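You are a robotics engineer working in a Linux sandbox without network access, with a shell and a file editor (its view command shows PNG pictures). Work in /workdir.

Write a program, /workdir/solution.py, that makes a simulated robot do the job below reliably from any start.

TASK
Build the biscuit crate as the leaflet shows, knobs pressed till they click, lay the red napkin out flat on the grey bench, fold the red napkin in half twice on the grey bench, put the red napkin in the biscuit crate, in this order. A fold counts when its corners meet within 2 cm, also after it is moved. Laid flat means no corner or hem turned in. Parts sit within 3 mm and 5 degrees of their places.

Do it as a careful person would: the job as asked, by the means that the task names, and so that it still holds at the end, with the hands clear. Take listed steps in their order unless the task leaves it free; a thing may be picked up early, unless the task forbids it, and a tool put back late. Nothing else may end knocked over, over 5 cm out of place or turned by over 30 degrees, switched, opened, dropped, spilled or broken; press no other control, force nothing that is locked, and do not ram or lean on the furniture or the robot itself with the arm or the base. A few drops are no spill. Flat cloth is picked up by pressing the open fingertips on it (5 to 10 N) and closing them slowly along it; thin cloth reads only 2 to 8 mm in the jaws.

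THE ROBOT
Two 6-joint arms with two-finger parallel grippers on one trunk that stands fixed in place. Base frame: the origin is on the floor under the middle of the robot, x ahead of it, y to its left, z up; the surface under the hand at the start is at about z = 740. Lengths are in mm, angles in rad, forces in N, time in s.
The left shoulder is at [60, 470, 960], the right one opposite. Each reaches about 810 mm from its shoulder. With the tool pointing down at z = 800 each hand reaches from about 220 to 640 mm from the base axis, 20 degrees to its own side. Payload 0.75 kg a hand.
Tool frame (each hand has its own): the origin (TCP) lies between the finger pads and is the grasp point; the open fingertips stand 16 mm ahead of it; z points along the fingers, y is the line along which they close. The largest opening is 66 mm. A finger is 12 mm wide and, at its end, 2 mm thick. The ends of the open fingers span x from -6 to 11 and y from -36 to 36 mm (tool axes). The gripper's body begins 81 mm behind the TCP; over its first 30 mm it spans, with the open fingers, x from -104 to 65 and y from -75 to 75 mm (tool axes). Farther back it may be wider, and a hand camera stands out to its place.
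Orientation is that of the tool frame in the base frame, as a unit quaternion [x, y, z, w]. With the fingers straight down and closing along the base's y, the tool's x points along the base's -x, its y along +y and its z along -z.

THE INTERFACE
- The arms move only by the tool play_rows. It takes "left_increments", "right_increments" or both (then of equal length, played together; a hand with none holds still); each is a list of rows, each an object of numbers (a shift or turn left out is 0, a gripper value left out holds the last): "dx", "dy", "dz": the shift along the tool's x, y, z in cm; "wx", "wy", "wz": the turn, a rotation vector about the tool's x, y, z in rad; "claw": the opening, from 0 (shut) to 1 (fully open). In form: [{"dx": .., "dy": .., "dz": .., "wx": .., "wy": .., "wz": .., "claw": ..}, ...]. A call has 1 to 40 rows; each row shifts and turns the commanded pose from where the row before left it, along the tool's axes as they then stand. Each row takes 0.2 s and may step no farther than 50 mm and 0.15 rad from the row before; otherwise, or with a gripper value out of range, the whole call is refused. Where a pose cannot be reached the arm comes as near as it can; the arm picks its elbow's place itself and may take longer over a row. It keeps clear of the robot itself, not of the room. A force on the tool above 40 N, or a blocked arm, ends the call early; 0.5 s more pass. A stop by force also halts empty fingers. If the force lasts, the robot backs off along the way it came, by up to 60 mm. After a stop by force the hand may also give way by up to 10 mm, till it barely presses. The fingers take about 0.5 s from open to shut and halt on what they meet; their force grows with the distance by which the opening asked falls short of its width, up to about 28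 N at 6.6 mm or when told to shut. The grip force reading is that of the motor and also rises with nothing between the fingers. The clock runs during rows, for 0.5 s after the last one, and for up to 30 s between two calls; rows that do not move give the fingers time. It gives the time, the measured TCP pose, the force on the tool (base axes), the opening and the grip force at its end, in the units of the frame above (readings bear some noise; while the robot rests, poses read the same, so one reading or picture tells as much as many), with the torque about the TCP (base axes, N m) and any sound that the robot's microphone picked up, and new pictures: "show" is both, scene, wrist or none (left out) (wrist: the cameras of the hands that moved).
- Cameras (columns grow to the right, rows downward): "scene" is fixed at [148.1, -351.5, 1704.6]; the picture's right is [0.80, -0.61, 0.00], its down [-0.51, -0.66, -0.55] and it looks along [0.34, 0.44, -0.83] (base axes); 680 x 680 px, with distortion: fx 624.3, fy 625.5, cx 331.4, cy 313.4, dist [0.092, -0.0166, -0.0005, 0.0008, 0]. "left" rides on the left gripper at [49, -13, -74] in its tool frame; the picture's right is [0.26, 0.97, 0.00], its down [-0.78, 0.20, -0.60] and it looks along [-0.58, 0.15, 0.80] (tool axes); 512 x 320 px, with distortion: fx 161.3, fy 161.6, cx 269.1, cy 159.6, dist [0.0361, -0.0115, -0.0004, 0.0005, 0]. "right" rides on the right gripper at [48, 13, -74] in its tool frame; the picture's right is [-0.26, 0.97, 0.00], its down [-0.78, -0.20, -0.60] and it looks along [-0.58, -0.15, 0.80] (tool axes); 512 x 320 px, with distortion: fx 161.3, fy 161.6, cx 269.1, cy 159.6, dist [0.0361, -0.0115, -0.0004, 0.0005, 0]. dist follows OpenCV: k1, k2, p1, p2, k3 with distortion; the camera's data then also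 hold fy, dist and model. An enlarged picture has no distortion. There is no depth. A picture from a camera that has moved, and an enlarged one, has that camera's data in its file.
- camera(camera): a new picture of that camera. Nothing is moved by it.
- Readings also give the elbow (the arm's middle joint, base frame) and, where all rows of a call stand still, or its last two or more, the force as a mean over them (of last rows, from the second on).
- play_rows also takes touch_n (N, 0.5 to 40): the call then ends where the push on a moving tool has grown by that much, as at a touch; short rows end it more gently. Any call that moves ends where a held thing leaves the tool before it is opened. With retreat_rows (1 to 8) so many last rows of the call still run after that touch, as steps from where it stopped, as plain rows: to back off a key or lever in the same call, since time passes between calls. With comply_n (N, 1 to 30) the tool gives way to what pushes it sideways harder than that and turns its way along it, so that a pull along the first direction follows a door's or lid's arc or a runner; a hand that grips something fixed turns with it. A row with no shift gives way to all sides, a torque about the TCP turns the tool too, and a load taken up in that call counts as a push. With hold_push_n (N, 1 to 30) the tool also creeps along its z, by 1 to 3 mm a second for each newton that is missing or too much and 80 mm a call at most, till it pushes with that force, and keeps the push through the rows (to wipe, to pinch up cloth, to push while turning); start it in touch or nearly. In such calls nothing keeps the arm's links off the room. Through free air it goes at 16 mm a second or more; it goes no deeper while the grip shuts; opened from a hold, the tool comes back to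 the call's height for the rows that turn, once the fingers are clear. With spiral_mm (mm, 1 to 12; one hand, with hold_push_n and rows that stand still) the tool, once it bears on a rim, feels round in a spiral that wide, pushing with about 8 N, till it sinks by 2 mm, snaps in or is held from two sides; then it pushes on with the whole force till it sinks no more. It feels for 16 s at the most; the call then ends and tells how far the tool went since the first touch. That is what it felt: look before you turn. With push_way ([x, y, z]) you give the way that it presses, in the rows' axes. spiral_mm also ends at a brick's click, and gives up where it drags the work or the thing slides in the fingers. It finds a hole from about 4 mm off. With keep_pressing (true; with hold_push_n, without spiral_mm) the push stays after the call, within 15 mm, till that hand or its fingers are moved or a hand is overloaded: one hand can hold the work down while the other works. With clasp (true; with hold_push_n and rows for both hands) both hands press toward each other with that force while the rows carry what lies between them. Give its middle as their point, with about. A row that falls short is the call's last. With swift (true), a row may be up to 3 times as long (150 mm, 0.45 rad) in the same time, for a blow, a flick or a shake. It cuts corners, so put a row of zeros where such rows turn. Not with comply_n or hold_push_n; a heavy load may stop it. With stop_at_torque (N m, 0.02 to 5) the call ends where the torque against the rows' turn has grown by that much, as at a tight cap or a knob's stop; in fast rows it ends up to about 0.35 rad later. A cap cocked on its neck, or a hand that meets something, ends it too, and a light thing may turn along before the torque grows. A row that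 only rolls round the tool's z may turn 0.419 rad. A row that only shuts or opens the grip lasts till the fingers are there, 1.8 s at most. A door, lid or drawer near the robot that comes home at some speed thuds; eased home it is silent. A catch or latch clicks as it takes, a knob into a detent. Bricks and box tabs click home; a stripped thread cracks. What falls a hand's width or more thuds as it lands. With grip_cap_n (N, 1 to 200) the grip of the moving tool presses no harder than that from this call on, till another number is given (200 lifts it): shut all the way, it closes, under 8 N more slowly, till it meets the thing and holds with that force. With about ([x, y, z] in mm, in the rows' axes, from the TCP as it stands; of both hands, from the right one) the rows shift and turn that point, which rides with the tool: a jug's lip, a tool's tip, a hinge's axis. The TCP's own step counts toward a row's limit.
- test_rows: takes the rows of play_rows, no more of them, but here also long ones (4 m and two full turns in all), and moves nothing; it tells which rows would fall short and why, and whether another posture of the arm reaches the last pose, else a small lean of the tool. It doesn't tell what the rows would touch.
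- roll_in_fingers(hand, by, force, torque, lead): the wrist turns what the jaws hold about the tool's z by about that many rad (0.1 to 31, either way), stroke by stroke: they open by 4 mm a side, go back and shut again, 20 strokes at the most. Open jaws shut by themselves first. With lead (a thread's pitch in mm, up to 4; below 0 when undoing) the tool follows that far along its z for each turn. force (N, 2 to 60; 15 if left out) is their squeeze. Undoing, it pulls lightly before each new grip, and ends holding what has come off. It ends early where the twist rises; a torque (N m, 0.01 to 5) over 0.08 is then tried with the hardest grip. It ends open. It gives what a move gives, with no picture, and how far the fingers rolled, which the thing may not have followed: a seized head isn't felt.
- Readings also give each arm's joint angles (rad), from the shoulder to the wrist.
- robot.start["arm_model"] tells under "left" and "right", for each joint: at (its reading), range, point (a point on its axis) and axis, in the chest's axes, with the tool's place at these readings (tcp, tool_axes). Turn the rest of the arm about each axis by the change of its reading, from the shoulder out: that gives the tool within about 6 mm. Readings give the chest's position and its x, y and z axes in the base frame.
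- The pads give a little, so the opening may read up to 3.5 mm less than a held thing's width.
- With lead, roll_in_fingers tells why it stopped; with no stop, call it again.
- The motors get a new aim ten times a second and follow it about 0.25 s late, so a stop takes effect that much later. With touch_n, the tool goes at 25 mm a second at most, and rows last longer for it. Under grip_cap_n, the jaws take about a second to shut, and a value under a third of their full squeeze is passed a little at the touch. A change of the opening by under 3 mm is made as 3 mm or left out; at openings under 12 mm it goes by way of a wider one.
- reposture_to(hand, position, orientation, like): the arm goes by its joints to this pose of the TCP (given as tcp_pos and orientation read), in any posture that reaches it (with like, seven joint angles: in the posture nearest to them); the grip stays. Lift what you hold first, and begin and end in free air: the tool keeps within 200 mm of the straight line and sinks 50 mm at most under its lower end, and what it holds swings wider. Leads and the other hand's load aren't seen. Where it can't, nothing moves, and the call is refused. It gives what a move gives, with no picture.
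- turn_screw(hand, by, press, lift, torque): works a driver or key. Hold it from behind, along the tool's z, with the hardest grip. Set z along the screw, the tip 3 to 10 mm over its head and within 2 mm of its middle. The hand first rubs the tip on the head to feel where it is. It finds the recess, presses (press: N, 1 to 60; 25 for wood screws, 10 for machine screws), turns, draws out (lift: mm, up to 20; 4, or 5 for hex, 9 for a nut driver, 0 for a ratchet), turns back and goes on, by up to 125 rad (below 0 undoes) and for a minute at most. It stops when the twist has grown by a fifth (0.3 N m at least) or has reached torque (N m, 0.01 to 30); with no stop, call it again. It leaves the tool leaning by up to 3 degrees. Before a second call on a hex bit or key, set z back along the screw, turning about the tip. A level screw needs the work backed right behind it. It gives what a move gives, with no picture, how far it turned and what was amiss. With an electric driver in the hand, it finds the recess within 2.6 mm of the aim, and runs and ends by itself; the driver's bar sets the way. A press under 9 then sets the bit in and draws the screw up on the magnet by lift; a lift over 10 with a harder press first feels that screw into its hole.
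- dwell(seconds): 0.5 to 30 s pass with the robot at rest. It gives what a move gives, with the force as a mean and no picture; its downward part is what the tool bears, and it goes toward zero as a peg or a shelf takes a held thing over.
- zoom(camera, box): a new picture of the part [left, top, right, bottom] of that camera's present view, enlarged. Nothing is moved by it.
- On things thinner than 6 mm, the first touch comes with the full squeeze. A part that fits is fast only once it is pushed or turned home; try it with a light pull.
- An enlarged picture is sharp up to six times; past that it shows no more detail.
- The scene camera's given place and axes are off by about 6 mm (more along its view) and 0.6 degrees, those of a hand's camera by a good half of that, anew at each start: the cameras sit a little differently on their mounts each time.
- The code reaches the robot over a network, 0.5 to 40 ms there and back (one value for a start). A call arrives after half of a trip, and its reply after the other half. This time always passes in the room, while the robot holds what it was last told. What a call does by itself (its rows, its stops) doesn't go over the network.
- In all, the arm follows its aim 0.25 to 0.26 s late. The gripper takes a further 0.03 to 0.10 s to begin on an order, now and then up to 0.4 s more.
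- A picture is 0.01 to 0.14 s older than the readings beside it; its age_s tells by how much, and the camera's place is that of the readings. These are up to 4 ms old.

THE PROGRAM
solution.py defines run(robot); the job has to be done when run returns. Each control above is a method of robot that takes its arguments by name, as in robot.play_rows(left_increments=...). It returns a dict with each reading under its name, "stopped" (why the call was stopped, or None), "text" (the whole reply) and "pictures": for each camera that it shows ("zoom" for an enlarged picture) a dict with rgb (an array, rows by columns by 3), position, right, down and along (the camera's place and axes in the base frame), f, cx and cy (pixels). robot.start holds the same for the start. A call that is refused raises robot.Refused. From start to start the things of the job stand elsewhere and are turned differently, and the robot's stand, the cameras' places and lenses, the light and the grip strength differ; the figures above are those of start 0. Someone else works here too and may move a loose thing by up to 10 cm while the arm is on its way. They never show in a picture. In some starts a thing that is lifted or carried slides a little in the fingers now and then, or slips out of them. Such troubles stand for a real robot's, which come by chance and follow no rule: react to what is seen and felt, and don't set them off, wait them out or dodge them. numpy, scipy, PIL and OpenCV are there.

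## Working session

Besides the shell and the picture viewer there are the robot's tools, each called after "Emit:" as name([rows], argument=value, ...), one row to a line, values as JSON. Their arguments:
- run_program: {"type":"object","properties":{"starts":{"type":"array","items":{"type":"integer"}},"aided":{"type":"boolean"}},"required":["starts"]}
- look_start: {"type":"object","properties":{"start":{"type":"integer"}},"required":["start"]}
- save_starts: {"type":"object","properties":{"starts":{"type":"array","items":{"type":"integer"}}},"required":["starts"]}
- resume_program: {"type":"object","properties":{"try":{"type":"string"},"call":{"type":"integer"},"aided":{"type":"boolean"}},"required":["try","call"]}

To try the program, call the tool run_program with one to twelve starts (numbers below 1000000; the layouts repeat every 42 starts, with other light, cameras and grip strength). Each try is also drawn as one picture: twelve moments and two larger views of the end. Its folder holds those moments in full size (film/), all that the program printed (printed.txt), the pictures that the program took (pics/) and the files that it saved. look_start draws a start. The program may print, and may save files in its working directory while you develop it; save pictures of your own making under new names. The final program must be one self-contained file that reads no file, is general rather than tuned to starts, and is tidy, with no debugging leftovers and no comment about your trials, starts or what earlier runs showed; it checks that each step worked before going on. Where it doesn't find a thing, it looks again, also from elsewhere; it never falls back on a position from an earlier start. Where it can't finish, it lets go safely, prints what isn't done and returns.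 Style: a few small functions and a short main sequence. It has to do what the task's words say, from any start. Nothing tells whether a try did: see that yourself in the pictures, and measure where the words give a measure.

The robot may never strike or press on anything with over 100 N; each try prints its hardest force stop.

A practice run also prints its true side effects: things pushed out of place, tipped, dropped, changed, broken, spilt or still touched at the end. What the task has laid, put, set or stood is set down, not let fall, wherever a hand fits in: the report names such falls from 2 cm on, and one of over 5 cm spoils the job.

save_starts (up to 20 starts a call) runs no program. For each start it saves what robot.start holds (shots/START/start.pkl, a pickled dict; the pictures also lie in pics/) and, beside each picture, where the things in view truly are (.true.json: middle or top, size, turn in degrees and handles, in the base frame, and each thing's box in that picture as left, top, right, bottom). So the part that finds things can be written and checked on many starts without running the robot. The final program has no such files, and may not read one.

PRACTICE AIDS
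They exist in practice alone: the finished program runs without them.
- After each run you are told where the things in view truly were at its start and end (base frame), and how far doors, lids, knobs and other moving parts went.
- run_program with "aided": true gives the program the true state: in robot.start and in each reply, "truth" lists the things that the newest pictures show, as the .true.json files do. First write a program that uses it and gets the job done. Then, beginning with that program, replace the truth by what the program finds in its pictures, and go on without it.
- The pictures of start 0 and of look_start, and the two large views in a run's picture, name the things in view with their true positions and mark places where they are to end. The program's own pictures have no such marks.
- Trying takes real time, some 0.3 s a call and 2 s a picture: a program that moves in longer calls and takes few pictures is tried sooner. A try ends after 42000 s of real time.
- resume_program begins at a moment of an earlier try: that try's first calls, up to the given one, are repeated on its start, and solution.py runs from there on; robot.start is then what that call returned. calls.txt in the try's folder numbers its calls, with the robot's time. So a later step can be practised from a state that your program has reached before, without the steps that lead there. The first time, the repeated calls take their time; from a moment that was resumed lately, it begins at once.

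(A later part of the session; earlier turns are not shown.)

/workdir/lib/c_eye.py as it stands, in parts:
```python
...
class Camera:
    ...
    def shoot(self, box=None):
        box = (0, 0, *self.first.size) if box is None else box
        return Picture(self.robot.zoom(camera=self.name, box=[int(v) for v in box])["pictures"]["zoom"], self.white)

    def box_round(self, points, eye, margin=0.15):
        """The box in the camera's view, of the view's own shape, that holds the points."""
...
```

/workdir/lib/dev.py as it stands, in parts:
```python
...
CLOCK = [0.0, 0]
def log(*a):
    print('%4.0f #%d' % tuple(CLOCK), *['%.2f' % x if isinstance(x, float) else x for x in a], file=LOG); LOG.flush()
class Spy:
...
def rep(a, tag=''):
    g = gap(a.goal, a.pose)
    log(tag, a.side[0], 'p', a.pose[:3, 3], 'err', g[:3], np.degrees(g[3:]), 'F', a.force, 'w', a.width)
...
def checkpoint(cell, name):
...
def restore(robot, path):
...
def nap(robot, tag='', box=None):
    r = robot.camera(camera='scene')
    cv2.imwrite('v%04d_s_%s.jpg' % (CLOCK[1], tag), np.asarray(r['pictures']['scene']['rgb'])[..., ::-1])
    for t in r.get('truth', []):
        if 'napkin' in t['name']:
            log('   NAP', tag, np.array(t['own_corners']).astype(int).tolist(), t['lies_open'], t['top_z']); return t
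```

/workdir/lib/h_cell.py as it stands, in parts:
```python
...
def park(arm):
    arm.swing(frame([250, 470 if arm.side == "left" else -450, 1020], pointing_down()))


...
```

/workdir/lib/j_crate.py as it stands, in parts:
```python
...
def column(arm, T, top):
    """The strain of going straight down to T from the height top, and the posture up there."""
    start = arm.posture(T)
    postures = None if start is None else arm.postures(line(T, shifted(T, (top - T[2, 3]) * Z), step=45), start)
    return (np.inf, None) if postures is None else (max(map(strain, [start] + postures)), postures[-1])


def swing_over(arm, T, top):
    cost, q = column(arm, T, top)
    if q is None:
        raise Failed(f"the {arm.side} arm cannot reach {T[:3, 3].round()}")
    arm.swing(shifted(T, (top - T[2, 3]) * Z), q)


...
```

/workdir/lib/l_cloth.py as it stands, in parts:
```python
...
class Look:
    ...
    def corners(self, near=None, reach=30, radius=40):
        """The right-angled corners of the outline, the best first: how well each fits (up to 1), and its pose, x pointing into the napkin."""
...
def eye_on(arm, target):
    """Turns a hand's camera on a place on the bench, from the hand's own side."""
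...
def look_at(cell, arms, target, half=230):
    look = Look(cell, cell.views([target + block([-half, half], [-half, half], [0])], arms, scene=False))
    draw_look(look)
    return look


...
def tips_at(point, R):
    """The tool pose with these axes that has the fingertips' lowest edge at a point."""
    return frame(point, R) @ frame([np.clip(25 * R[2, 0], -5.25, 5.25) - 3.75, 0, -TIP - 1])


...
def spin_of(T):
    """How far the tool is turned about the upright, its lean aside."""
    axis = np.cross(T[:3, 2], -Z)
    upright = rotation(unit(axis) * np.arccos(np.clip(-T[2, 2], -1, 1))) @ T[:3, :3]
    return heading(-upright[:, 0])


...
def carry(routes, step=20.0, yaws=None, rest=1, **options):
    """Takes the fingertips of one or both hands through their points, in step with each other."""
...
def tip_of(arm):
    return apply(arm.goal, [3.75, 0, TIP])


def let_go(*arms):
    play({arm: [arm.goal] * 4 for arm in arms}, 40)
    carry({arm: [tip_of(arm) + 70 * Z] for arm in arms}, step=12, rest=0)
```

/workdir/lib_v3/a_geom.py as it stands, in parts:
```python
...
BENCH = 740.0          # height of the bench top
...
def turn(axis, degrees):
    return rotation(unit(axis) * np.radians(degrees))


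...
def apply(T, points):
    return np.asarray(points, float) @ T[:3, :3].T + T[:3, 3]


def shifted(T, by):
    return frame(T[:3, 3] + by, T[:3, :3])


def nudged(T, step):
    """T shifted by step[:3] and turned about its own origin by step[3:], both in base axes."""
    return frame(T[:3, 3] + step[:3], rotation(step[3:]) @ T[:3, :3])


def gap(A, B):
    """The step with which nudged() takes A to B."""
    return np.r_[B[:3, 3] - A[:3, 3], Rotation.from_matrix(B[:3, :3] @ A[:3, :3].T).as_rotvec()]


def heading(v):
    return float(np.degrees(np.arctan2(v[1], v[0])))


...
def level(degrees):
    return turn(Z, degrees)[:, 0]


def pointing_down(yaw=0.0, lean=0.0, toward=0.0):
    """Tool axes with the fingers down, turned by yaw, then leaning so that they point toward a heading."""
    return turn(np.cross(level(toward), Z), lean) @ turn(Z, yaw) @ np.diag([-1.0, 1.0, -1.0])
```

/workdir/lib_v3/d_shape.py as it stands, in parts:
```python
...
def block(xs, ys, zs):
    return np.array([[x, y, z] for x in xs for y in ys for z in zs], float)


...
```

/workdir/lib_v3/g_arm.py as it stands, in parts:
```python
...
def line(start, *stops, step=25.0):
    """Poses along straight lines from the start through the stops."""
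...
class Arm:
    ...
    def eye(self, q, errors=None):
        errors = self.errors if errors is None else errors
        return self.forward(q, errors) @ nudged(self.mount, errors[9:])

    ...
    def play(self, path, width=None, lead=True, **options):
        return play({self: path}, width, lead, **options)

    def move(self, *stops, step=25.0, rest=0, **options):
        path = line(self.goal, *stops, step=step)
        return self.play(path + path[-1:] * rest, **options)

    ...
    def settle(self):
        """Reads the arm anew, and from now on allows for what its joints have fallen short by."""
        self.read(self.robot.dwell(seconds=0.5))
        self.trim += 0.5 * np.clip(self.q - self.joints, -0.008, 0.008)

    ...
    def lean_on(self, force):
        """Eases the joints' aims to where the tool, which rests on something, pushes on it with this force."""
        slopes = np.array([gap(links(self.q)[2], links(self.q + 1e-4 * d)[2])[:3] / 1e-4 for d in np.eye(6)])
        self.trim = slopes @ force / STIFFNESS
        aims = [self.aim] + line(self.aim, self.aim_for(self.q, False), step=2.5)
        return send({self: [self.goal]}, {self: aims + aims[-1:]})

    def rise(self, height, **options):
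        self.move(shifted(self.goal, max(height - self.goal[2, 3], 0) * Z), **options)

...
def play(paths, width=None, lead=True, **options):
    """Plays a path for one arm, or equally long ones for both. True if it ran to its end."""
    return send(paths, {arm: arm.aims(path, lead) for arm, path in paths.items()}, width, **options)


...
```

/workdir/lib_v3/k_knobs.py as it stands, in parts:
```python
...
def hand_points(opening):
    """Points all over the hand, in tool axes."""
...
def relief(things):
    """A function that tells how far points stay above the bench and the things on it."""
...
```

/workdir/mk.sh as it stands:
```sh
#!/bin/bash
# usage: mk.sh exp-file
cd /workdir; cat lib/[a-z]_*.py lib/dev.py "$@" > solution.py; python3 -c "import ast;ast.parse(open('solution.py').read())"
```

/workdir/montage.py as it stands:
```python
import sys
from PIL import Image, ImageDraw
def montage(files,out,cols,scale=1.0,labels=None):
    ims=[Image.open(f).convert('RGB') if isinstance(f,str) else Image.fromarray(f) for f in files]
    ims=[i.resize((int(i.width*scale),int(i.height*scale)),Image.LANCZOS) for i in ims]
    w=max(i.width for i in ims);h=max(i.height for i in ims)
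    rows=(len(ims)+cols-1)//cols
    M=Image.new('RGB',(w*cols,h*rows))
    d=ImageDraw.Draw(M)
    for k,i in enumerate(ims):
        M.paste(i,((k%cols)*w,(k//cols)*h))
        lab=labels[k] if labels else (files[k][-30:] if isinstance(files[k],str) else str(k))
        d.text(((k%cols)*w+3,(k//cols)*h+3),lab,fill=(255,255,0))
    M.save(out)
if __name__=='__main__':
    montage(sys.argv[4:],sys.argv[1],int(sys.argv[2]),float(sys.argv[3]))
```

```bash
cd /workdir; cat lib/l_cloth.py lib/dev.py exp/prelude.py exp/n2.py
```

```text
# ---------------------------------------------------------------- seeing the napkin

SIDE = 300.0                             # of the napkin
DOT = 1.5                                # mm to a pixel of the map
MAP = np.stack(np.meshgrid(np.arange(180, 800, DOT), np.arange(-620, 420, DOT), [BENCH + 1]), -1)[:, :, 0]


def disc(radius):
    return cv2.getStructuringElement(cv2.MORPH_ELLIPSE, (2 * int(radius / DOT) + 1,) * 2)


def from_above(cell, picture, eye):
    """What a picture shows of the bench, as maps: where the napkin is, where it is red, and where the view is free."""
    at = (picture.project(MAP, eye) - 0.5).astype(np.float32)
    flat = lambda image: cv2.remap(np.float32(image), at, None, cv2.INTER_LINEAR)
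    hidden = (paint(cell.things, lambda p: picture.project(p, eye), eye, tuple(picture.size)) >= 0) | (picture.likeness("robot") > 0.5)
    free = flat(~ndimage.binary_dilation(ndimage.binary_opening(hidden, iterations=2), iterations=3)) > 0.99
    red = flat(picture.likeness("red")) * free
    cloth = (flat(picture.likeness("pink")) > 0.5) & free & (cv2.dilate(np.uint8(red > 0.5), disc(14)) > 0)
    return cv2.morphologyEx(np.uint8(cloth), cv2.MORPH_CLOSE, disc(9)), red, free


class Look:
    """The napkin as seen from above. sign is 1 on it, -1 off it and 0 where no camera sees the bench."""

    def __init__(self, cell, views):
        cloth, red, free = (np.sum(maps, axis=0, dtype=np.float32) for maps in zip(*[from_above(cell, p, eye.T) for p, eye in views]))
        self.red, self.sign = red / np.maximum(free, 1), np.clip((2 * cloth - free) / np.maximum(free, 1), -1, 1)
        labels, count = ndimage.label((self.sign >= 0) & (cloth > 0))
        self.mask = labels == 1 + np.argmax(np.bincount(labels.ravel(), minlength=2)[1:])
        self.points = MAP[self.mask]
        self.area = len(self.points) * DOT ** 2
        self.views = views

    def corners(self, near=None, reach=30, radius=40):
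        """The right-angled corners of the outline, the best first: how well each fits (up to 1), and its pose, x pointing into the napkin."""
        points = self.points if near is None else np.array([near])
        low, high = (np.clip((f(points, axis=0)[:2] + s * (reach + radius) - MAP[0, 0, :2]) / DOT, 0, None).astype(int) for f, s in ((np.min, -1), (np.max, 1)))
        window, r = np.s_[low[1]:high[1], low[0]:high[0]], int(radius / DOT)
        ys, xs = np.mgrid[-r:r + 1, -r:r + 1] * DOT
        scores = []
        for angle in range(0, 360, 5):
            depth = np.minimum(*(xs * d[0] + ys * d[1] for d in (level(angle - 45), level(angle + 45))))
            inside, outside = ((np.hypot(xs, ys) < radius) & (s * depth > 0) & (s * depth < 12) for s in (1, -1))
            weights = np.float32(inside / inside.sum() - outside / outside.sum()) / 2
            scores.append(cv2.filter2D(self.sign[window], -1, weights, borderType=cv2.BORDER_CONSTANT))
        best, angles_ = np.max(scores, axis=0), 5 * np.argmax(scores, axis=0)
        peaks = (best > 0.6) & (best == ndimage.maximum_filter(best, int(40 / DOT)))
        found = [(float(s), frame(p, turn(Z, a))) for s, p, a in zip(best[peaks], MAP[window][peaks], angles_[peaks])]
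        return sorted(found, key=lambda corner: -corner[0])


def eye_on(arm, target):
    """Turns a hand's camera on a place on the bench, from the hand's own side."""
    bearing = heading(arm.shoulder - target)
    poses = [aimed(arm, target, distance, bearing + turned, elevation)
             for distance, elevation in ((490, 52), (520, 45), (430, 62), (400, 72), (380, 85)) for turned in (0, 15, -15)]
    arm.swing(next((T for T in poses if arm.posture(T) is not None and strain(arm.posture(T)) < 2), poses[0]))
    arm.grip(OPENING, 1)


def look_at(cell, arms, target, half=230):
    look = Look(cell, cell.views([target + block([-half, half], [-half, half], [0])], arms, scene=False))
    draw_look(look)
    return look


# ---------------------------------------------------------------- handling the napkin

def tips_at(point, R):
    """The tool pose with these axes that has the fingertips' lowest edge at a point."""
    return frame(point, R) @ frame([np.clip(25 * R[2, 0], -5.25, 5.25) - 3.75, 0, -TIP - 1])


def pinch_ways(cell, arm, spot, opening):
    """The ways to set the open fingertips on a spot, closing along its y: cost and tool pose."""
    hand, room_over = hand_points(opening), relief(cell.things)
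    hand = hand[hand[:, 2] < -5]
    for flip, lean in itertools.product((0, 180), range(-40, 41, 5)):
        pose = tips_at(spot[:3, 3], spot[:3, :3] @ turn(Y, lean) @ pointing_down(flip))
        if room_over(apply(pose, hand)) > 8:
            yield (lean / 20) ** 2 + column(arm, pose, BENCH + 110)[0], pose


def hover(cell, arm, spot, opening):
    cost, pose = min(pinch_ways(cell, arm, spot, opening), key=lambda way: way[0], default=(np.inf, None))
    log('hover', arm.side, cost, spot[:3, 3], None if pose is None else (pose[:3, 2], pose[:3, 0]))
    if not np.isfinite(cost):
        raise Failed(f"the napkin is out of the {arm.side} arm's reach")
    swing_over(arm, pose, BENCH + 110)
    return pose


def pinch(arm, pose, opening, force=6, rows=10):
    """Presses the open fingertips on the cloth and closes them slowly along it."""
    arm.move(shifted(pose, 14 * Z), width=opening, step=12, rest=1)
    arm.settle()
    arm.move(shifted(pose, -5 * Z), step=3, rest=2)
    rep(arm, ' touch')
    arm.move(shifted(arm.goal, (arm.pose[2, 3] - arm.goal[2, 3]) * Z), lead=False)
    arm.lean_on(-force * Z)
    rep(arm, ' press')
    arm.play([arm.goal] * (rows + 2), np.r_[np.linspace(opening, 0, rows), 0, 0], lead=False)
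    rep(arm, ' shut')
    arm.lean_on(0 * Z)
    arm.move(shifted(arm.goal, 15 * Z), step=5, rest=1)
    rep(arm, ' up')
    return arm.width > 0.5


def spin_of(T):
    """How far the tool is turned about the upright, its lean aside."""
    axis = np.cross(T[:3, 2], -Z)
    upright = rotation(unit(axis) * np.arccos(np.clip(-T[2, 2], -1, 1))) @ T[:3, :3]
    return heading(-upright[:, 0])


def easy_pose(arm, point, yaw):
    """A tool pose with the fingertips at a point, leaning no more than the arm needs to."""
    def cost(T):
        q = arm.posture(T, arm.q)
        return np.inf if q is None else strain(q) + 2 * (1 + T[2, 2])
    poses = [frame(point, pointing_down(yaw, lean, heading(point - arm.shoulder))) @ frame([-3.75, 0, -TIP]) for lean in range(0, 91, 5)]
    return min(poses, key=cost)


def carry(routes, step=20.0, yaws=None, rest=1, **options):
    """Takes the fingertips of one or both hands through their points, in step with each other."""
    paths = {arm: [arm.goal] for arm in routes}
    yaws = {arm: spin_of(arm.goal) for arm in routes} | (yaws or {})
    for points in zip(*routes.values()):
        steps = {arm: gap(paths[arm][-1], easy_pose(arm, np.array(p, float), yaws[arm])) for arm, p in zip(routes, points)}
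        count = 1 + int(max(max(np.linalg.norm(d[:3]) / step, np.linalg.norm(d[3:]) / 0.09) for d in steps.values()))
        for arm, d in steps.items():
            start = paths[arm][-1]
            paths[arm] += [nudged(start, d * (i + 1) / count) for i in range(count)]
    return play({arm: path[1:] + path[-1:] * rest for arm, path in paths.items()}, **options)


def tip_of(arm):
    return apply(arm.goal, [3.75, 0, TIP])


def let_go(*arms):
    play({arm: [arm.goal] * 4 for arm in arms}, 40)
    carry({arm: [tip_of(arm) + 70 * Z] for arm in arms}, step=12, rest=0)


import time, pickle, os
np.set_printoptions(precision=1, suppress=True, linewidth=200)
LOG = open('log.txt', 'w')
CLOCK = [0.0, 0]
def log(*a):
    print('%4.0f #%d' % tuple(CLOCK), *['%.2f' % x if isinstance(x, float) else x for x in a], file=LOG); LOG.flush()
class Spy:
    def __init__(s, robot): s.r = robot; s.start = robot.start; s.Refused = robot.Refused
    def __getattr__(s, n):
        f = getattr(s.r, n)
        def g(**k):
            CLOCK[1] += 1
            r = f(**k)
            if 'clock' in r: CLOCK[0] = r['clock']
            if r.get('stopped'): log('   STOP', n, r['stopped'][:150])
            for l in r.get('text', '').split('\n'):
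                if 'sound' in l or 'hear' in l: log('   SOUND', l[:150])
            return r
        return g
def rep(a, tag=''):
    g = gap(a.goal, a.pose)
    log(tag, a.side[0], 'p', a.pose[:3, 3], 'err', g[:3], np.degrees(g[3:]), 'F', a.force, 'w', a.width)
def truths(robot, cam='scene'):
    return robot.camera(camera=cam).get('truth', [])
def truth(robot, name, cam='scene'):
    return [t for t in truths(robot, cam) if t['name'] == name]
def true_frame(t,z=740,dyaw=90):
    return frame([*t['centre'][:2],z],turn(Z,t['yaw']+dyaw))
def deg(g): return np.r_[g[:3], np.degrees(g[3:])]
def draw(name, views, things, others=()):
    ims=[]
    for pic, eye in views:
        im = pic.rgb.copy()
        for t in things:
            pts,px,n,free=visible_edges(t,list(things)+[o for o in others if o not in things],pic,eye.T,False)
            for p,f in zip(px,free):
                x,y=p.astype(int); im[y:y+2,x:x+2]=(0,255,255) if f else (0,0,255)
        k=400/im.shape[0]
        ims.append(cv2.resize(im,None,fx=k,fy=k,interpolation=cv2.INTER_AREA if k<1 else cv2.INTER_CUBIC))
    cv2.imwrite('v%04d_%s.jpg' % (CLOCK[1], name), np.hstack(ims)[..., ::-1])
def checkpoint(cell, name):
    import copy
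    r = cell.robot
    for o in (cell, cell.scene, *cell.arms, *[a.camera for a in cell.arms]): o.robot = None
    shapes = {id(globals()[n]): n for n in ('BASE', 'RAIL', 'RED', 'CREAM', 'GREEN', 'KNOB', 'RACK')}
    state = dict(call=CLOCK[1], scene_eye=cell.scene_eye, things=[(t.T, shapes[id(t.shape)], cell.built.get(t)) for t in cell.things],
                 arms=[{k: v for k, v in a.__dict__.items() if k not in ('camera', 'robot', 'holding')} for a in cell.arms], start=r.start)
    for o in (cell, cell.scene, *cell.arms, *[a.camera for a in cell.arms]): o.robot = r
    pickle.dump(state, open(name + '.pkl', 'wb')); log('CHECKPOINT', name)
def restore(robot, path):
    state = pickle.load(open(path, 'rb'))
    robot.start = state['start']; CLOCK[1] = state['call']
    cell = Cell(robot); cell.scene_eye = state['scene_eye']
    for a, d in zip(cell.arms, state['arms']): a.__dict__.update(d)
    for T, n, place in state['things']:
        t = Guess(T, globals()[n]); cell.things.append(t)
        if place is not None: cell.built[t] = place
        if n == 'BASE': cell.base = t
        if n == 'RACK': cell.rack = t
    return cell
def draw_look(look, name='look', corners=None):
    ims = []
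    for pic, eye in look.views:
        at = (pic.project(MAP, eye.T) - 0.5).astype(np.float32)
        ims.append(cv2.remap(pic.rgb, at, None, cv2.INTER_LINEAR))
    m = np.uint8(np.dstack([look.sign * 100 + 128] * 3)); m[look.mask, 0] = 255
    ims.append(m)
    px = lambda p: tuple(int(v) for v in (p[:2] - MAP[0, 0, :2]) / DOT)
    if look.area > 0:
        for s, T in (look.corners() if corners is None else corners):
            for im in ims:
                for a in (-45, 45): cv2.line(im, px(T[:3, 3]), px(apply(T, 30 * level(a))), (0, 0, 255) if s > 0.85 else (0, 200, 0), 1)
        c = px(look.points.mean(0)); h = 170
        x0, y0 = np.clip(c[0] - h, 0, MAP.shape[1] - 2 * h), np.clip(c[1] - h, 0, MAP.shape[0] - 2 * h)
        ims = [im[y0:y0 + 2 * h, x0:x0 + 2 * h] for im in ims]
    ims = [np.ascontiguousarray(im.transpose(1, 0, 2)[::-1, ::-1]) for im in ims]
    cv2.imwrite('v%04d_%s.jpg' % (CLOCK[1], name), np.hstack(ims)[..., ::-1])
    pickle.dump([dict(rgb=p.rgb, f=p.f, centre=p.centre, eye=e.T, white=p.white) for p, e in look.views], open('v%04d_%s.pkl' % (CLOCK[1], name), 'wb'))
def nap(robot, tag='', box=None):
    r = robot.camera(camera='scene')
    cv2.imwrite('v%04d_s_%s.jpg' % (CLOCK[1], tag), np.asarray(r['pictures']['scene']['rgb'])[..., ::-1])
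    for t in r.get('truth', []):
        if 'napkin' in t['name']:
            log('   NAP', tag, np.array(t['own_corners']).astype(int).tolist(), t['lies_open'], t['top_z']); return t


def true_corners(robot, look, tag='', least=0.7):
    t = nap(robot, tag)
    C = np.array(t['own_corners']) if t else np.zeros((0, 3))
    out = []
    for s, T in look.corners():
        d = np.linalg.norm(C - T[:3, 3], axis=1) if len(C) else [0]
        if s > least: log('    corner %.2f' % s, T[:2, 3], heading(T[:, 0]), 'true', int(np.argmin(d)), min(d))
        if min(d) < 22 and s > least: out.append((s, T, int(np.argmin(d))))
    return out


def take_corner(cell, arm, corner, opening=36, inset=26, spin=0, side=0, force=6):
    spot = corner @ frame([inset, side, 0], turn(Z, spin))
    pose = hover(cell, arm, spot, opening)
    return pinch(arm, pose, opening, force)


def push_base(cell, arm, to):
    T = cell.base.T
    p = apply(T, [0, 145, 0]); p[2] = BENCH + 3
    yaw = 90
    R = pointing_down(yaw, 32 if arm is cell.left else -32, -90)
    best = min((tips_at(p, R @ turn(Z, f)) for f in (0, 180)), key=lambda P: column(arm, P, 850)[0])
    swing_over(arm, best, 850)
    arm.move(best, width=66, step=10, rest=1)
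    goal = shifted(best, np.r_[to, p[2]] - p)
    arm.move(goal, step=10, rest=1); arm.move(shifted(goal, 20 * Y)); arm.rise(870)


def prelude(robot):
    cell = Cell(robot); L, R = cell.arms
    park(R); park(L)
    parts = survey(cell)
    calibrate(cell, L, cell.base); park(L); calibrate(cell, R, cell.base)
    target = np.array([440, -230, BENCH])
    eye_on(R, target)
    look = look_at(cell, [R], target)
    A = true_corners(robot, look, 'start')[0][1]
    for opening, inset in ((36, 26), (50, 40), (60, 50)):
        if take_corner(cell, R, A, opening, inset): break
        R.rise(850)
    carry({R: [tip_of(R) + 200 * Z, [560, -480, 1160], [620, -480, 1130], [620, -200, 765]]}); nap(robot, 'aside')
    let_go(R); carry({R: [[450, -380, 950]]}); nap(robot, 'aside')
    watch_from(cell, 150)
    hold = frame([-PITCH, -PITCH, 45], pointing_down(0))
    for _ in range(6):
        before = cell.base.T
        left = np.array([385, -385, BENCH]) - before[:3, 3]
        if np.linalg.norm(left) < 25: break
        step = left * min(1, 170 / np.linalg.norm(left))
        if before[0, 3] > 410: step = np.array([left[0], -40, 0])
        goal = frame(before[:3, 3] + step, turn(Z, -6))
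        swing_over(R, before @ hold, 860)
        R.move(before @ hold, width=46, step=10, rest=1); R.grip(0, 4)
        R.play([T @ hold for T in line(R.goal @ inv(hold), goal, step=7)]); R.relax(); R.grip(46); R.rise(860)
        cell.place_crate(frame((R.pose @ inv(hold))[:3, 3] * [1, 1, 0] + BENCH * Z, turn(Z, 0)))
        if cell.base.T[1, 3] < -150: park(L); watch_from(cell, -170)
        find_crate(cell); log('base', cell.base.T[:2, 3], heading(cell.base.T[:, 0]))
    return cell


def run(robot):
    robot = Spy(robot)
    cell = prelude(robot); L, R = cell.arms
    target = np.array([620, -330, BENCH])
    eye_on(R, target)
    look = look_at(cell, [R], target)
    checkpoint(cell, 'swapped')
    A = max(true_corners(robot, look, 'swapped'), key=lambda c: c[1][1, 3])[1]
    for opening, inset in ((30, 22), (50, 40), (60, 50)):
        if take_corner(cell, R, A, opening, inset): break
        R.rise(850)
    carry({R: [tip_of(R) + [-30, 50, 250], [520, -50, 1170], [350, 140, 1170]]}); nap(robot, 'hang')
    carry({R: [[350, 140, 1140], [480, -170, 800]]}); nap(robot, 'kite')
    target = np.array([420, 0, BENCH])
    eye_on(L, target)
    look = look_at(cell, [L], target)
    true_corners(robot, look, 'kite')
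    checkpoint(cell, 'kite')
```

```bash
cd /workdir; cat lib/j_crate.py | sed -n 1,120p; ls runs/020_start3; cat runs/020_start3/log.txt | tail -40
```

```text
# ---------------------------------------------------------------- sides and rails

CRATE_AT = frame([398, 72, BENCH], turn(Z, -3))      # where the left arm reaches all of the crate
CARRY = BENCH + 165                                  # with the tool this high, what it carries clears the crate


def strain(q):
    """How awkward a posture is: near a joint's end, with the elbow stretched, or with the wrist straight."""
    room = np.minimum(q - LIMITS[:, 0], LIMITS[:, 1] - q)
    return 10 * np.maximum(0.25 - room, 0).sum() + 3 * max(1.0 - q[2], 0) + 6 * max(0.5 - abs(q[4]), 0) + 0.5 * (q[4] < 0) + 0.1 * abs(q[5])


def column(arm, T, top):
    """The strain of going straight down to T from the height top, and the posture up there."""
    start = arm.posture(T)
    postures = None if start is None else arm.postures(line(T, shifted(T, (top - T[2, 3]) * Z), step=45), start)
    return (np.inf, None) if postures is None else (max(map(strain, [start] + postures)), postures[-1])


def swing_over(arm, T, top):
    cost, q = column(arm, T, top)
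    if q is None:
        raise Failed(f"the {arm.side} arm cannot reach {T[:3, 3].round()}")
    arm.swing(shifted(T, (top - T[2, 3]) * Z), q)


def grip_height(part):
    return 35.0 if part.shape is RAIL else part.shape.corners[:, 2].max() - 9


def wall_holds(part):
    """The ways to hold a side or a rail in its middle, leaning along it, each with a cost."""
    return [((lean / 18) ** 2, frame(grip_height(part) * Z, turn(Y, lean) @ pointing_down(flip)) @ frame(-3 * X))
            for flip in (0, 180) for lean in range(-40, 41, 5)]


def cheapest(arm, ways):
    """Of ways (cost, tool pose at the start, at the end, ...), the one that is easiest for the arm."""
    def effort(way):
        (a, first), (b, last) = (column(arm, T, max(CARRY, T[2, 3] + 50)) for T in way[1:3])
        return way[0] + a + b + (0.3 * np.abs(first - last).max() if np.isfinite(a + b) else 0)
    cost, best = min(((effort(way), way) for way in ways), key=lambda pair: pair[0])
    log('plan', cost, best[0])
    if not np.isfinite(cost):
        raise Failed(f"a part of the crate is out of the {arm.side} arm's reach")
    return best


def watch_from(cell, bearing):
    """Turns a hand's camera on the crate: the left one from the left, else the right one."""
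    cell.watcher = cell.left if bearing > 0 else cell.right
    poses = [aimed(cell.watcher, cell.base.T[:3, 3] + 40 * Z, distance, bearing, elevation) for distance, elevation in ((400, 36), (450, 55), (560, 40))]
    cell.watcher.swing(next((T for T in poses if cell.watcher.posture(T) is not None), poses[0]))


def find_crate(cell):
    """Checks that the crate is where it was, and looks for it if it is not."""
    base, arm = cell.base, cell.watcher
    for attempt in range(4):
        before = base.expect(base.T, (8, 8, 0), (0, 0, 3)).T
        cell.fit(cell.views([base.corners], cell.arms if attempt > 1 else [arm], scene=attempt > 0), [base], (12,) + NEAR)
        log('crate', attempt, base.share, deg(gap(before, base.T))[[0, 1, 5]])
        if base.share > 0.3:
            return cell.place_crate(base.T)
        cell.place_crate(before)
        picture, eye = (arm.camera.shoot(), arm.eye(arm.joints)) if attempt == 1 else (cell.scene.shoot(), cell.scene_eye)
        search(picture, eye, [base, *cell.built], 140, range(-45, 45, 3))
    raise Failed("the crate is not to be seen")


def crate_holds(cell):
    """Where the crate, as far as it is built, can be held to draw it along."""
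    if not cell.built:
        return [(0, frame([-PITCH, y, 45], pointing_down(yaw))) for y in (-PITCH, PITCH) for yaw in (0, 90, -90)]
    tops = {tuple(place[:2, 3]): (part, place) for part, place in cell.built.items() if part.shape is not KNOB}
    return [(cost, place @ hold) for part, place in tops.values() for cost, hold in wall_holds(part)]


def move_crate(cell, arm, goal):
    """Draws the crate over the bench, going past the goal by as much as it lags."""
    base = cell.base
    arrived = lambda: np.all(np.abs(gap(base.T, goal)[[0, 1, 5]]) < [9, 9, 0.1])
    for _ in range(4):
        log('move', deg(gap(base.T, goal))[[0, 1, 5]])
        if arrived():
            return
        hold = cheapest(arm, [(cost, base.T @ hold, goal @ hold, hold) for cost, hold in crate_holds(cell)])[3]
        swing_over(arm, base.T @ hold, CARRY + 15)
        arm.move(shifted(base.T @ hold, 60 * Z), width=46, rest=1)
        before = base.T
        find_crate(cell)
        if np.linalg.norm(gap(before, base.T)[:3]) < 8:
            arm.move(base.T @ hold, step=8, rest=1)
            arm.grip(0, 4)
            rep(arm, 'post')
            for _ in range(4 if arm.width > 3 else 0):
                start = arm.goal @ inv(hold)
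                arm.play([T @ hold for T in line(start, nudged(start, gap(base.T, goal) * [1, 1, 0, 0, 0, 1]), step=5)])
                cell.place_crate(frame((arm.pose @ inv(hold))[:3, 3] * [1, 1, 0] + BENCH * Z, goal[:3, :3]))
                find_crate(cell)
                log('  dragged', deg(gap(base.T, goal))[[0, 1, 5]], arm.force)
                if arrived():
                    break
            arm.relax()
            arm.grip(46)
        arm.rise(CARRY + 15)
        find_crate(cell)
    raise Failed("the crate does not come to where it is needed")


def take_part(cell, part, hold, opening):
    """Lifts a side or a rail off the board. Gives the tool's pose on it."""
    arm = cell.left
    swing_over(arm, part.T @ hold, CARRY)
    arm.move(shifted(part.T @ hold, 55 * Z), width=opening, rest=1)
    arm.settle()
    part.expect(part.T, (3, 3, 0), (0.2, 0, 1))
    views = cell.views([part.corners], [arm], scene=False)
calls.txt
film
film.png
kite.pkl
log.txt
pics
printed.txt
solution.py
swapped.pkl
v0005_survey.jpg
v0086_look.jpg
v0086_look.pkl
v0087_s_start.jpg
v0109_s_aside.jpg
v0113_s_aside.jpg
v0188_look.jpg
v0188_look.pkl
v0189_s_swapped.jpg
v0201_s_hang.jpg
v0203_s_kite.jpg
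v0206_look.jpg
v0206_look.pkl
v0207_s_kite.jpg
  85 #106  up r p [ 504.2 -302.1  769.9] err [-1.2 -0.  -0.6] [-0.1  0.1  0.3] F [ 7.7  3.2 -5.7] w 2.20
  97 #109    NAP aside [[635, -396, 741], [526, -438, 743], [667, -437, 741], [644, -231, 786]] 0.28 801.00
 104 #113    NAP aside [[635, -396, 741], [527, -439, 743], [667, -437, 741], [640, -166, 766]] 0.29 801.00
 118 #122 crate 0 0.80 [ 0.9 -0.9 -6.1]
 118 #122 base [389.1  21.1] -6.13
 132 #130 crate 0 0.19 [-5.7 11.2 -0.7]
 132 #133 crate 1 0.75 [-3.8  1.6 -1.4]
 132 #133 base [ 368.3 -123.7] 4.62
 151 #143 crate 0 0.15 [-2.6  5.2 -1.5]
 151 #146 crate 1 0.80 [-0.5  1.7 -0.4]
 151 #146 base [ 361.  -268.3] 5.56
 167 #156 crate 0 0.06 [-4.5  5.4 -1.2]
 167 #159 crate 1 0.79 [ 0.7  0.7 -0.5]
 167 #159 base [ 365.  -361.3] 5.54
 180 #169 crate 0 0.12 [-2.9 12.9  1.8]
 180 #172 crate 1 0.81 [0.9 1.3 0.5]
 180 #172 base [ 365.7 -366.2] 3.47
 194 #182 crate 0 0.27 [-5.7 13.1  2.8]
 194 #185 crate 1 0.80 [ 0.9  1.2 -0. ]
 194 #185 base [ 367.1 -367.4] 2.96
 197 #188 CHECKPOINT swapped
 197 #189    NAP swapped [[635, -396, 741], [527, -439, 743], [667, -437, 741], [640, -166, 766]] 0.29 801.00
 197 #189     corner 0.95 [ 552. -485.] 65.00 true 1 52.39
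 197 #189     corner 0.85 [ 709.5 -443. ] 135.00 true 2 42.92
 197 #189     corner 0.80 [ 715.5 -413. ] -160.00 true 2 54.11
 197 #189     corner 0.77 [ 694.5 -362. ] -175.00 true 0 68.53
 197 #189     corner 0.72 [ 523.5 -438.5] 0.00 true 1 4.06
 197 #189 hover right 0.07 [ 545.5 -438.5  741. ] (array([-0.1,  0. , -1. ]), array([-1. ,  0. ,  0.1]))
 205 #193  touch r p [ 548.5 -439.1  755.8] err [-0.1 -0.6  3. ] [-0.1 -0.  -0.1] F [-4.8 -0.3  9.4] w 29.80
 207 #195  press r p [ 548.5 -439.3  755.5] err [-0.1 -0.8 -0.3] [-0.1 -0.  -0. ] F [ 0.  -0.5 13. ] w 29.80
 210 #196  shut r p [ 548.5 -438.3  755.9] err [-0.   0.2  0. ] [-0.2 -0.2  0. ] F [-0.4 -0.2 16. ] w 8.10
 213 #198  up r p [ 546.3 -438.6  769.3] err [-2.2 -0.1 -1.5] [-0.2  0.6 -0.1] F [ 3.2  0.8 -5.4] w 1.90
 224 #201    NAP hang [[374, 128, 1036], [363, 99, 1038], [342, 207, 869], [397, 200, 858]] 0.13 1182.00
 230 #203    NAP kite [[496, -168, 741], [448, -139, 740], [382, 77, 742], [426, 115, 741]] 0.35 812.00
 232 #207    NAP kite [[496, -169, 741], [447, -139, 740], [383, 77, 743], [426, 115, 741]] 0.35 812.00
 232 #207     corner 0.90 [430.5 112. ] -110.00 true 3 5.41
 232 #207     corner 0.84 [ 574.5 -252.5] 135.00 true 0 114.61
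 232 #207     corner 0.72 [ 532.5 -264.5] 75.00 true 0 102.24
 232 #207     corner 0.71 [ 598.5 -194. ] 180.00 true 0 105.50
 232 #207 CHECKPOINT kite
```

View /workdir/start0/pics/000_scene.png

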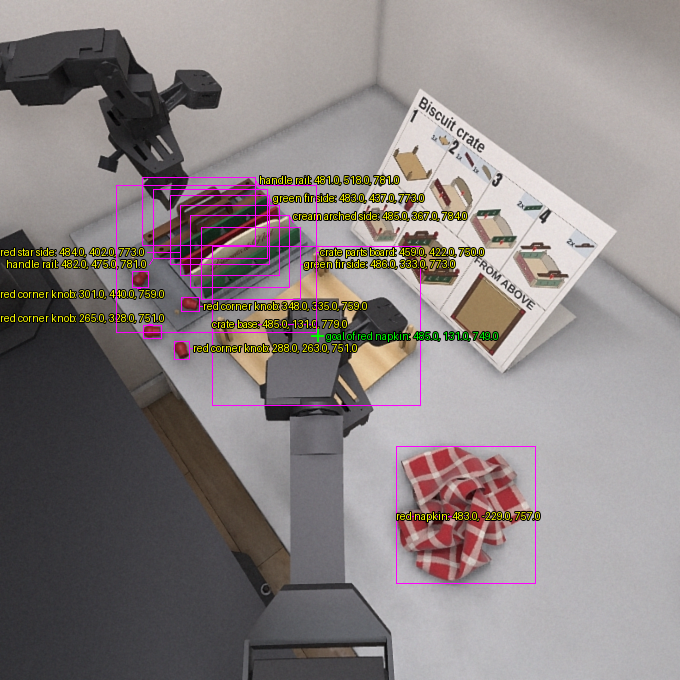

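```bash
cd /workdir; python3 montage.py tmp/m.jpg 2 0.8 runs/020_start3/v0201_s_hang.jpg runs/020_start3/v0207_s_kite.jpg runs/020_start0/v0*_s_hang.jpg runs/020_start0/v0*_s_swapped.jpg; ls runs/020_start0; tail -22 runs/020_start0/log.txt; cat lib/f_parts.py | head -40
```

```text
calls.txt
film
film.png
kite.pkl
log.txt
pics
printed.txt
solution.py
swapped.pkl
v0005_survey.jpg
v0086_look.jpg
v0086_look.pkl
v0087_s_start.jpg
v0109_s_aside.jpg
v0113_s_aside.jpg
v0185_look.jpg
v0185_look.pkl
v0186_s_swapped.jpg
v0198_s_hang.jpg
v0200_s_kite.jpg
v0203_look.jpg
v0203_look.pkl
v0204_s_kite.jpg
 207 #182 crate 0 0.33 [-3.8 13.3  2.4]
 207 #182 base [ 378.3 -365.5] 2.44
 212 #185 CHECKPOINT swapped
 212 #186    NAP swapped [[613, -360, 741], [550, -402, 741], [698, -364, 741], [639, -174, 774]] 0.30 805.00
 212 #186     corner 0.77 [ 613.5 -168.5] -55.00 true 3 42.07
 212 #186     corner 0.74 [ 681. -431.] 150.00 true 2 69.12
 212 #186     corner 0.74 [ 562.5 -501.5] 85.00 true 1 100.28
 212 #186     corner 0.72 [ 675. -248.] -160.00 true 3 88.66
 212 #186     corner 0.70 [ 697.5 -359. ] 180.00 true 2 5.02
 212 #186 hover right 2.59 [ 675.5 -359.   741. ] (array([ 0.4, -0. , -0.9]), array([-0.9,  0. , -0.4]))
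 220 #190  touch r p [ 680.6 -359.2  761.6] err [ 4.1 -0.2  6.4] [ 0.2 -0.7 -0.1] F [-12.3  -3.3   8.1] w 29.90
 223 #192  press r p [ 679.9 -359.4  761.7] err [ 3.4 -0.4  0.1] [ 0.1 -0.7 -0.1] F [11.3  2.9 10.6] w 29.90
 226 #193    STOP play_rows stopped in row 7 (right hand): the held thing left the tool; the commanded pose is now the measured one
 226 #193  shut r p [ 679.1 -358.7  761.6] err [0. 0. 0.] [0. 0. 0.] F [10.1  2.4  1.8] w 13.00
 229 #195  up r p [ 683.8 -357.5  792.2] err [ 4.7  1.2 15.6] [ 0.1 -1.4  0.1] F [20.3  5.  -6.6] w 9.70
 239 #198    NAP hang [[615, -361, 741], [550, -402, 741], [703, -359, 741], [644, -176, 772]] 0.30 803.00
 245 #200    NAP kite [[615, -361, 741], [550, -402, 741], [703, -359, 741], [644, -176, 772]] 0.30 803.00
 248 #204    NAP kite [[615, -361, 741], [550, -402, 741], [703, -359, 741], [644, -176, 772]] 0.30 803.00
 248 #204     corner 0.90 [ 666.  -222.5] 170.00 true 3 60.06
 248 #204     corner 0.86 [ 640.5 -182. ] -105.00 true 3 31.77
 248 #204     corner 0.72 [ 564.  -243.5] -10.00 true 3 109.17
 248 #204 CHECKPOINT kite


# ---------------------------------------------------------------- the parts of the crate

FLOOR, POST_TOP, PEG_TOP, PITCH = 8.0, 58.6, 77.6, 115.0     # heights over the bench; grooves and pegs lie at +-PITCH


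def base_shape():
    plate = np.vstack([block([-125.5, 125.5], [-125.5, 125.5], [0, FLOOR]), block([-126, 126], [-126, 126], [0.5, 7.5])])
    ribs = [slab([(a, FLOOR), (b, FLOOR), (a, POST_TOP - 4), (b, POST_TOP - 4), (a + 1.5, POST_TOP), (b - 1.5, POST_TOP)],
                 [104, 110]) for a, b in ((104, 111.6), (118.4, 126))]
    post = [block([110, 126], [110, 126], [FLOOR, POST_TOP]), *ribs, *(rib[:, [1, 0, 2]] for rib in ribs),
            lathe([(3.9, POST_TOP), (3.9, PEG_TOP - 3), (2.8, PEG_TOP)], (PITCH, PITCH))]
    return Shape("wood", [plate] + [solid @ turn(Z, 90 * k).T for k in range(4) for solid in post])


def side_shape(colour):
    arch = slab([(90 * np.cos(a), 50 + 22 * np.sin(a)) for a in np.linspace(0, np.pi, 25)], [-3, 3])
    return Shape(colour, [block([-109, 109], [-3, 3], [0, 50])] + [arch] * (colour == "cream"))


def rail_shape():
    leg = [(46.8, 8), (37.3, 8), (37.3, 32)] + [(35.5 + 11.3 * np.cos(a), 30.7 + 11.3 * np.sin(a)) for a in np.linspace(0, np.pi / 2, 5)]
    solids = [block([-126, 126], [-11, 11], [0, 8]), block([-37.5, 37.5], [-6, 6], [32, 42])]
    return Shape("brown", solids + [slab([(s * x, z) for x, z in leg], [-6, 6]) for s in (1, -1)],
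                 holes=[(np.array([s * PITCH, 0, 8]), 4.35) for s in (1, -1)])


BASE, RAIL = base_shape(), rail_shape()
RED, CREAM, GREEN = map(side_shape, ("red", "cream", "green"))
KNOB = Shape("red", [lathe([(8.8, 0), (8.8, 10.7)]), lathe([(8.8, 10.7), (11, 15.4), (11, 20), (7.8, 26), (3, 28)])])
BULB = np.array([0, 0, 17.7])            # the middle of a knob's head
RACK = Shape("grey", [block([-121, 121], [-68, 68], [0, 11.5])])
BOARD = Shape("grey", [block([-185, 135], [-75, 150], [-8, 0]), block([-100, 100], [75, 150], [0, 12])]
              + [lathe([(3, 0), (3, 8)], (-165, 37.5 + y), 8) for y in (-80, -27, 27, 80)], spacing=50)
```

View /workdir/tmp/m.jpg

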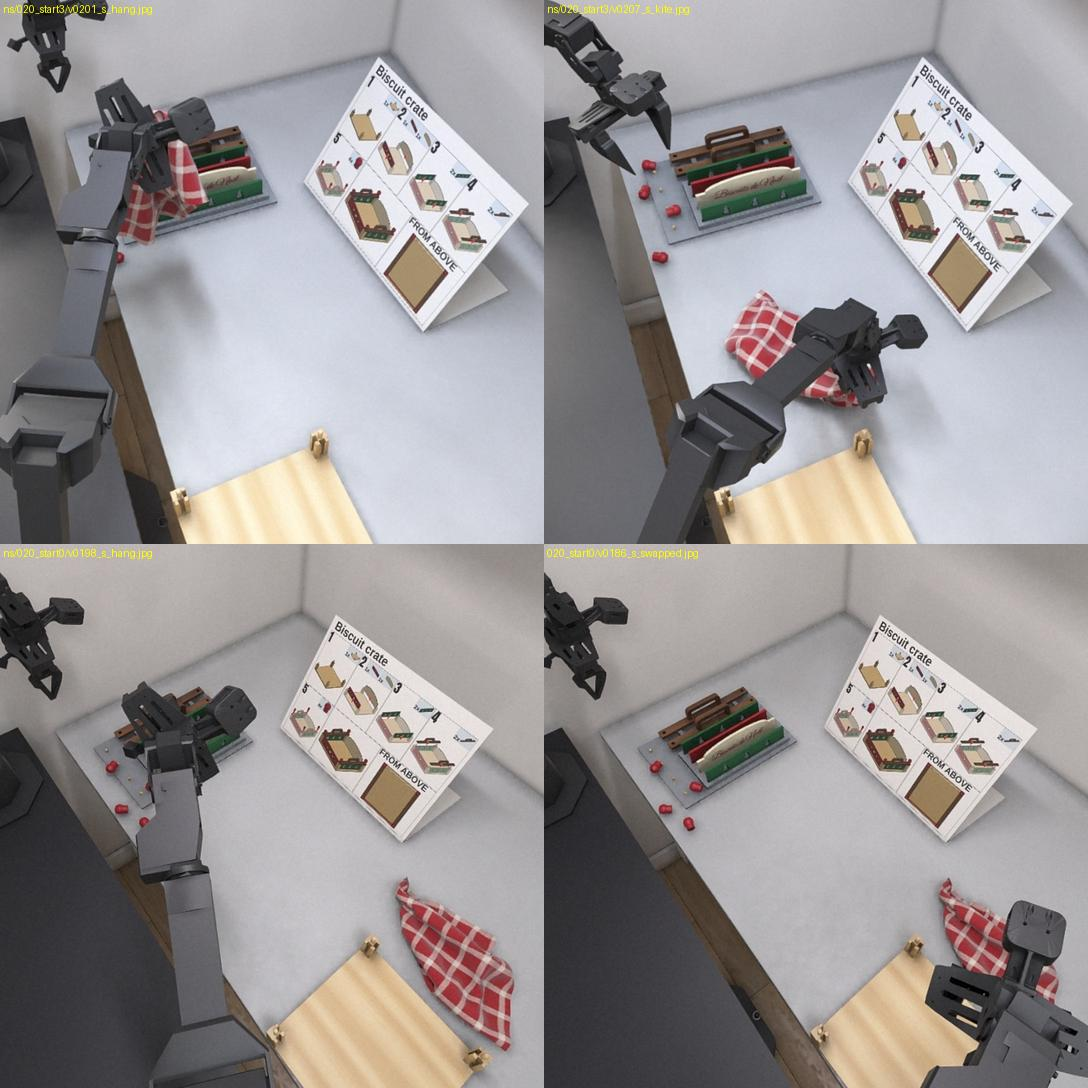

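```bash
cd /workdir; sed -n 1,40p lib/k_knobs.py; cat exp/e10.py; cat montage.py
```

```text
# ---------------------------------------------------------------- knobs

PEG_OUT = PEG_TOP - POST_TOP - 8         # how far a peg stands out of its rail


def hand_points(opening):
    """Points all over the hand, in tool axes."""
    points = [block(*[np.linspace(a, b, (b - a) // 9 + 2) for a, b in box]) for box in HAND_BOXES]
    for z in np.r_[17:-10:-3, -10:-70:-8]:
        back, front, thick = (np.interp(z, [-45, -25, 0, 17], v) for v in ([-28, -20, -9, -1.5], [30, 24, 15, 9], [27, 22, 10, 2]))
        ys = opening / 2 + np.linspace(0, thick, 4)
        points.append(block(np.linspace(back, front, 6), np.r_[ys, -ys], [z]))
    return np.vstack(points)


def relief(things):
    """A function that tells how far points stay above the bench and the things on it."""
    heights = np.full((1800, 1200), BENCH, np.float32)
    for points in sorted((apply(t.T, v) for t in things for v in t.shape.vertices), key=lambda p: p[:, 2].max()):
        cv2.fillConvexPoly(heights, cv2.convexHull((points[:, :2] + [0, 900]).round().astype(np.int32)), points[:, 2].max())
    heights = cv2.dilate(heights, np.ones((3, 3)))
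    return lambda p: (p[:, 2] - heights[(p[:, 1] + 900).astype(int), p[:, 0].astype(int).clip(0)]).min()


def knob_at(head, tilt, toward):
    """The pose of a knob with its head at a point, tipped by tilt toward a heading."""
    return frame(head, turn(Z, toward) @ turn(Y, tilt)) @ frame(-BULB)


def match_knob(views, place, cell=0.7, half=48):
    """Rough poses of a knob near a place, the likeliest first: its outline is tried in all attitudes on the red in each picture."""
    span, patches = (np.arange(-half, half) + 0.5) * cell, []
    for picture, eye in views:
        sight = unit(place - eye.T[:3, 3])
        axes = np.array([unit(np.cross(sight, X)), unit(np.cross(sight, np.cross(sight, X)))])
        at = picture.project(place + span[None, :, None] * axes[0] + span[:, None, None] * axes[1], eye.T) - 0.5
        sign = 2 * picture.likeness("red") - 1 + 0.5 * picture.likeness("robot")
        patches.append((axes, cv2.remap(sign, at.astype(np.float32), None, cv2.INTER_LINEAR)))


def run(robot):
    robot = Spy(robot)
    import glob
    s = os.getcwd().split('_start')[-1]
    log(os.getcwd(), robot.start['clock'])
    cands = [p for p in glob.glob('/workdir/runs/016_start*/walls.pkl')]
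    cell = restore(robot, min(cands, key=lambda p: np.abs(pickle.load(open(p, 'rb'))['arms'][0]['joints'] * [-1, 1, 1, -1, 1, -1] - np.delete(robot.start['left_joint angles'], 2)).sum()))
    try:
        fit_knobs(cell)
    except Failed as e:
        log('FAILED', e); print('FAILED', e); return
    park(cell.left)
    checkpoint(cell, 'knobs')
import sys
from PIL import Image, ImageDraw
def montage(files,out,cols,scale=1.0,labels=None):
    ims=[Image.open(f).convert('RGB') if isinstance(f,str) else Image.fromarray(f) for f in files]
    ims=[i.resize((int(i.width*scale),int(i.height*scale)),Image.LANCZOS) for i in ims]
    w=max(i.width for i in ims);h=max(i.height for i in ims)
    rows=(len(ims)+cols-1)//cols
    M=Image.new('RGB',(w*cols,h*rows))
    d=ImageDraw.Draw(M)
    for k,i in enumerate(ims):
        M.paste(i,((k%cols)*w,(k//cols)*h))
        lab=labels[k] if labels else (files[k][-30:] if isinstance(files[k],str) else str(k))
        d.text(((k%cols)*w+3,(k//cols)*h+3),lab,fill=(255,255,0))
    M.save(out)
if __name__=='__main__':
    montage(sys.argv[4:],sys.argv[1],int(sys.argv[2]),float(sys.argv[3]))
```

```bash
cd /workdir; cat > exp/cl.py <<'EOF'


def true_corners(robot, look, tag='', least=0.7):
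    t = nap(robot, tag)
    C = np.array(t['own_corners']) if t else np.zeros((0, 3))
    out = []
    for s, T in look.corners():
        d = np.linalg.norm(C - T[:3, 3], axis=1) if len(C) else [0]
        if s > least: log('    corner %.2f' % s, T[:2, 3], heading(T[:, 0]), 'true', int(np.argmin(d)), min(d))
        if min(d) < 25 and s > least: out.append((s, T, int(np.argmin(d))))
    return out


def snap(arm, at, tag, half=55):
    pic = arm.camera.shoot(arm.camera.box_round(np.asarray(at) + block([-half, half], [-half, half], [0, 25]), arm.eye(arm.joints), 0))
    cv2.imwrite('p%04d_%s.jpg' % (CLOCK[1], tag), pic.rgb[..., ::-1])


def tuck_pose(cell, arm, outer, inward, opening, tilt, leans=range(-40, 41, 5), flips=(0, 180)):
    """outer: where the outer fingertip goes; inward: heading along which it closes."""
    hand, room_over = hand_points(opening), relief(cell.things)
    hand = hand[hand[:, 2] < -5]
    ways = []
    for flip, lean in itertools.product(flips, leans):
        R = turn(Z, inward - 90) @ turn(X, tilt) @ turn(Y, lean) @ pointing_down(flip)
        pose = tips_at(np.r_[outer[:2], BENCH + 1 + opening / 2 * np.radians(abs(tilt))] + (opening / 2 + 1) * level(inward), R)
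        if room_over(apply(pose, hand)) > 8:
            ways.append(((lean / 20) ** 2 + column(arm, pose, BENCH + 110)[0], pose))
    cost, pose = min(ways, key=lambda w: w[0])
    log('tuck', arm.side, cost, outer, inward, pose[:3, 2], pose[:3, 0])
    return pose


def tuck(poses, inwards, opening, force=6, travel=0.5, rows=6, eye=None, tag=''):
    arms = list(poses)
    play({a: line(a.goal, shifted(poses[a], 14 * Z), step=200)[-1:] if 0 else [nudged(a.goal, gap(a.goal, shifted(poses[a], 14 * Z)) * k) for k in np.r_[np.linspace(0.12, 1, 8), 1]] for a in arms}, opening)
    for a in arms: a.settle()
    play({a: [shifted(poses[a], h * Z) for h in (11, 8, 5, 2, -1, -4, -5, -5, -5)] for a in arms})
    for a in arms:
        rep(a, ' touch')
        a.move(shifted(a.goal, (a.pose[2, 3] - a.goal[2, 3]) * Z), lead=False)
        a.lean_on(-force * Z)
        rep(a, ' press')
    if eye: snap(eye, tip_of(arms[0]), tag + 'press')
    starts = {a: a.goal for a in arms}
    ks = np.r_[np.linspace(1 / rows, 1, rows), 1, 1]
    ok = play({a: [shifted(starts[a], k * travel * opening * level(inwards[a])) for k in ks] for a in arms}, opening * (1 - ks), lead=False)
    if not ok:
        for a in arms: a.lean_on(-force * Z)
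        play({a: [a.goal] * 3 for a in arms}, 0, lead=False)
    for a in arms: rep(a, ' shut')
    if eye: snap(eye, tip_of(arms[0]), tag + 'shut')
    for a in arms: a.lean_on(0 * Z)
    play({a: [shifted(a.goal, h * Z) for h in (4, 8, 14, 20, 20)] for a in arms}, 0)
    for a in arms: rep(a, ' up')
    if eye: snap(eye, tip_of(arms[0]), tag + 'up')
    return all(a.width > 0.5 for a in arms)


def take(cell, arm, outer, inward, opening=36, tilt=1.5, force=6, travel=0.5, eye=None, tag='', **k):
    pose = tuck_pose(cell, arm, outer, inward, opening, tilt, **k)
    swing_over(arm, pose, BENCH + 110)
    return tuck({arm: pose}, {arm: inward}, opening, force, travel, eye=eye, tag=tag)
EOF
cat > exp/n3.py <<'EOF'


def run(robot):
    robot = Spy(robot)
    cell = restore(robot, '/workdir/runs/020_start3/kite.pkl'); L, R = cell.arms
    target = np.array([420, 0, BENCH])
    let_go(R)
    eye_on(R, target)
    look = look_at(cell, [L, R], target)
    C = true_corners(robot, look, 'kite')[0][1]
    for opening in (36, 50):
        if take(cell, L, apply(C, [14, 0, 0]), heading(C[:, 0]), opening, eye=R, tag='c%d' % opening): break
        L.rise(850)
    carry({L: [tip_of(L) + [0, 0, 200], [400, 60, 1190]]}); nap(robot, 'hang')
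    snap(R, [400, 60, 980], 'hang', 220)
    park(R)
    carry({L: [[340, -120, 1190]]}, yaws={L: spin_of(L.goal)}); nap(robot, 'hang2')
    carry({L: [[340, -120, 1140], [370, -80, 1100], [560, 200, 860]]}, step=14); nap(robot, 'kite')
    target = np.array([420, 0, BENCH])
    eye_on(R, target)
    look = look_at(cell, [R], target)
    true_corners(robot, look, 'kite')
    checkpoint(cell, 'kite')
EOF
./mk.sh exp/cl.py exp/n3.py
```

```text
(no output)
```

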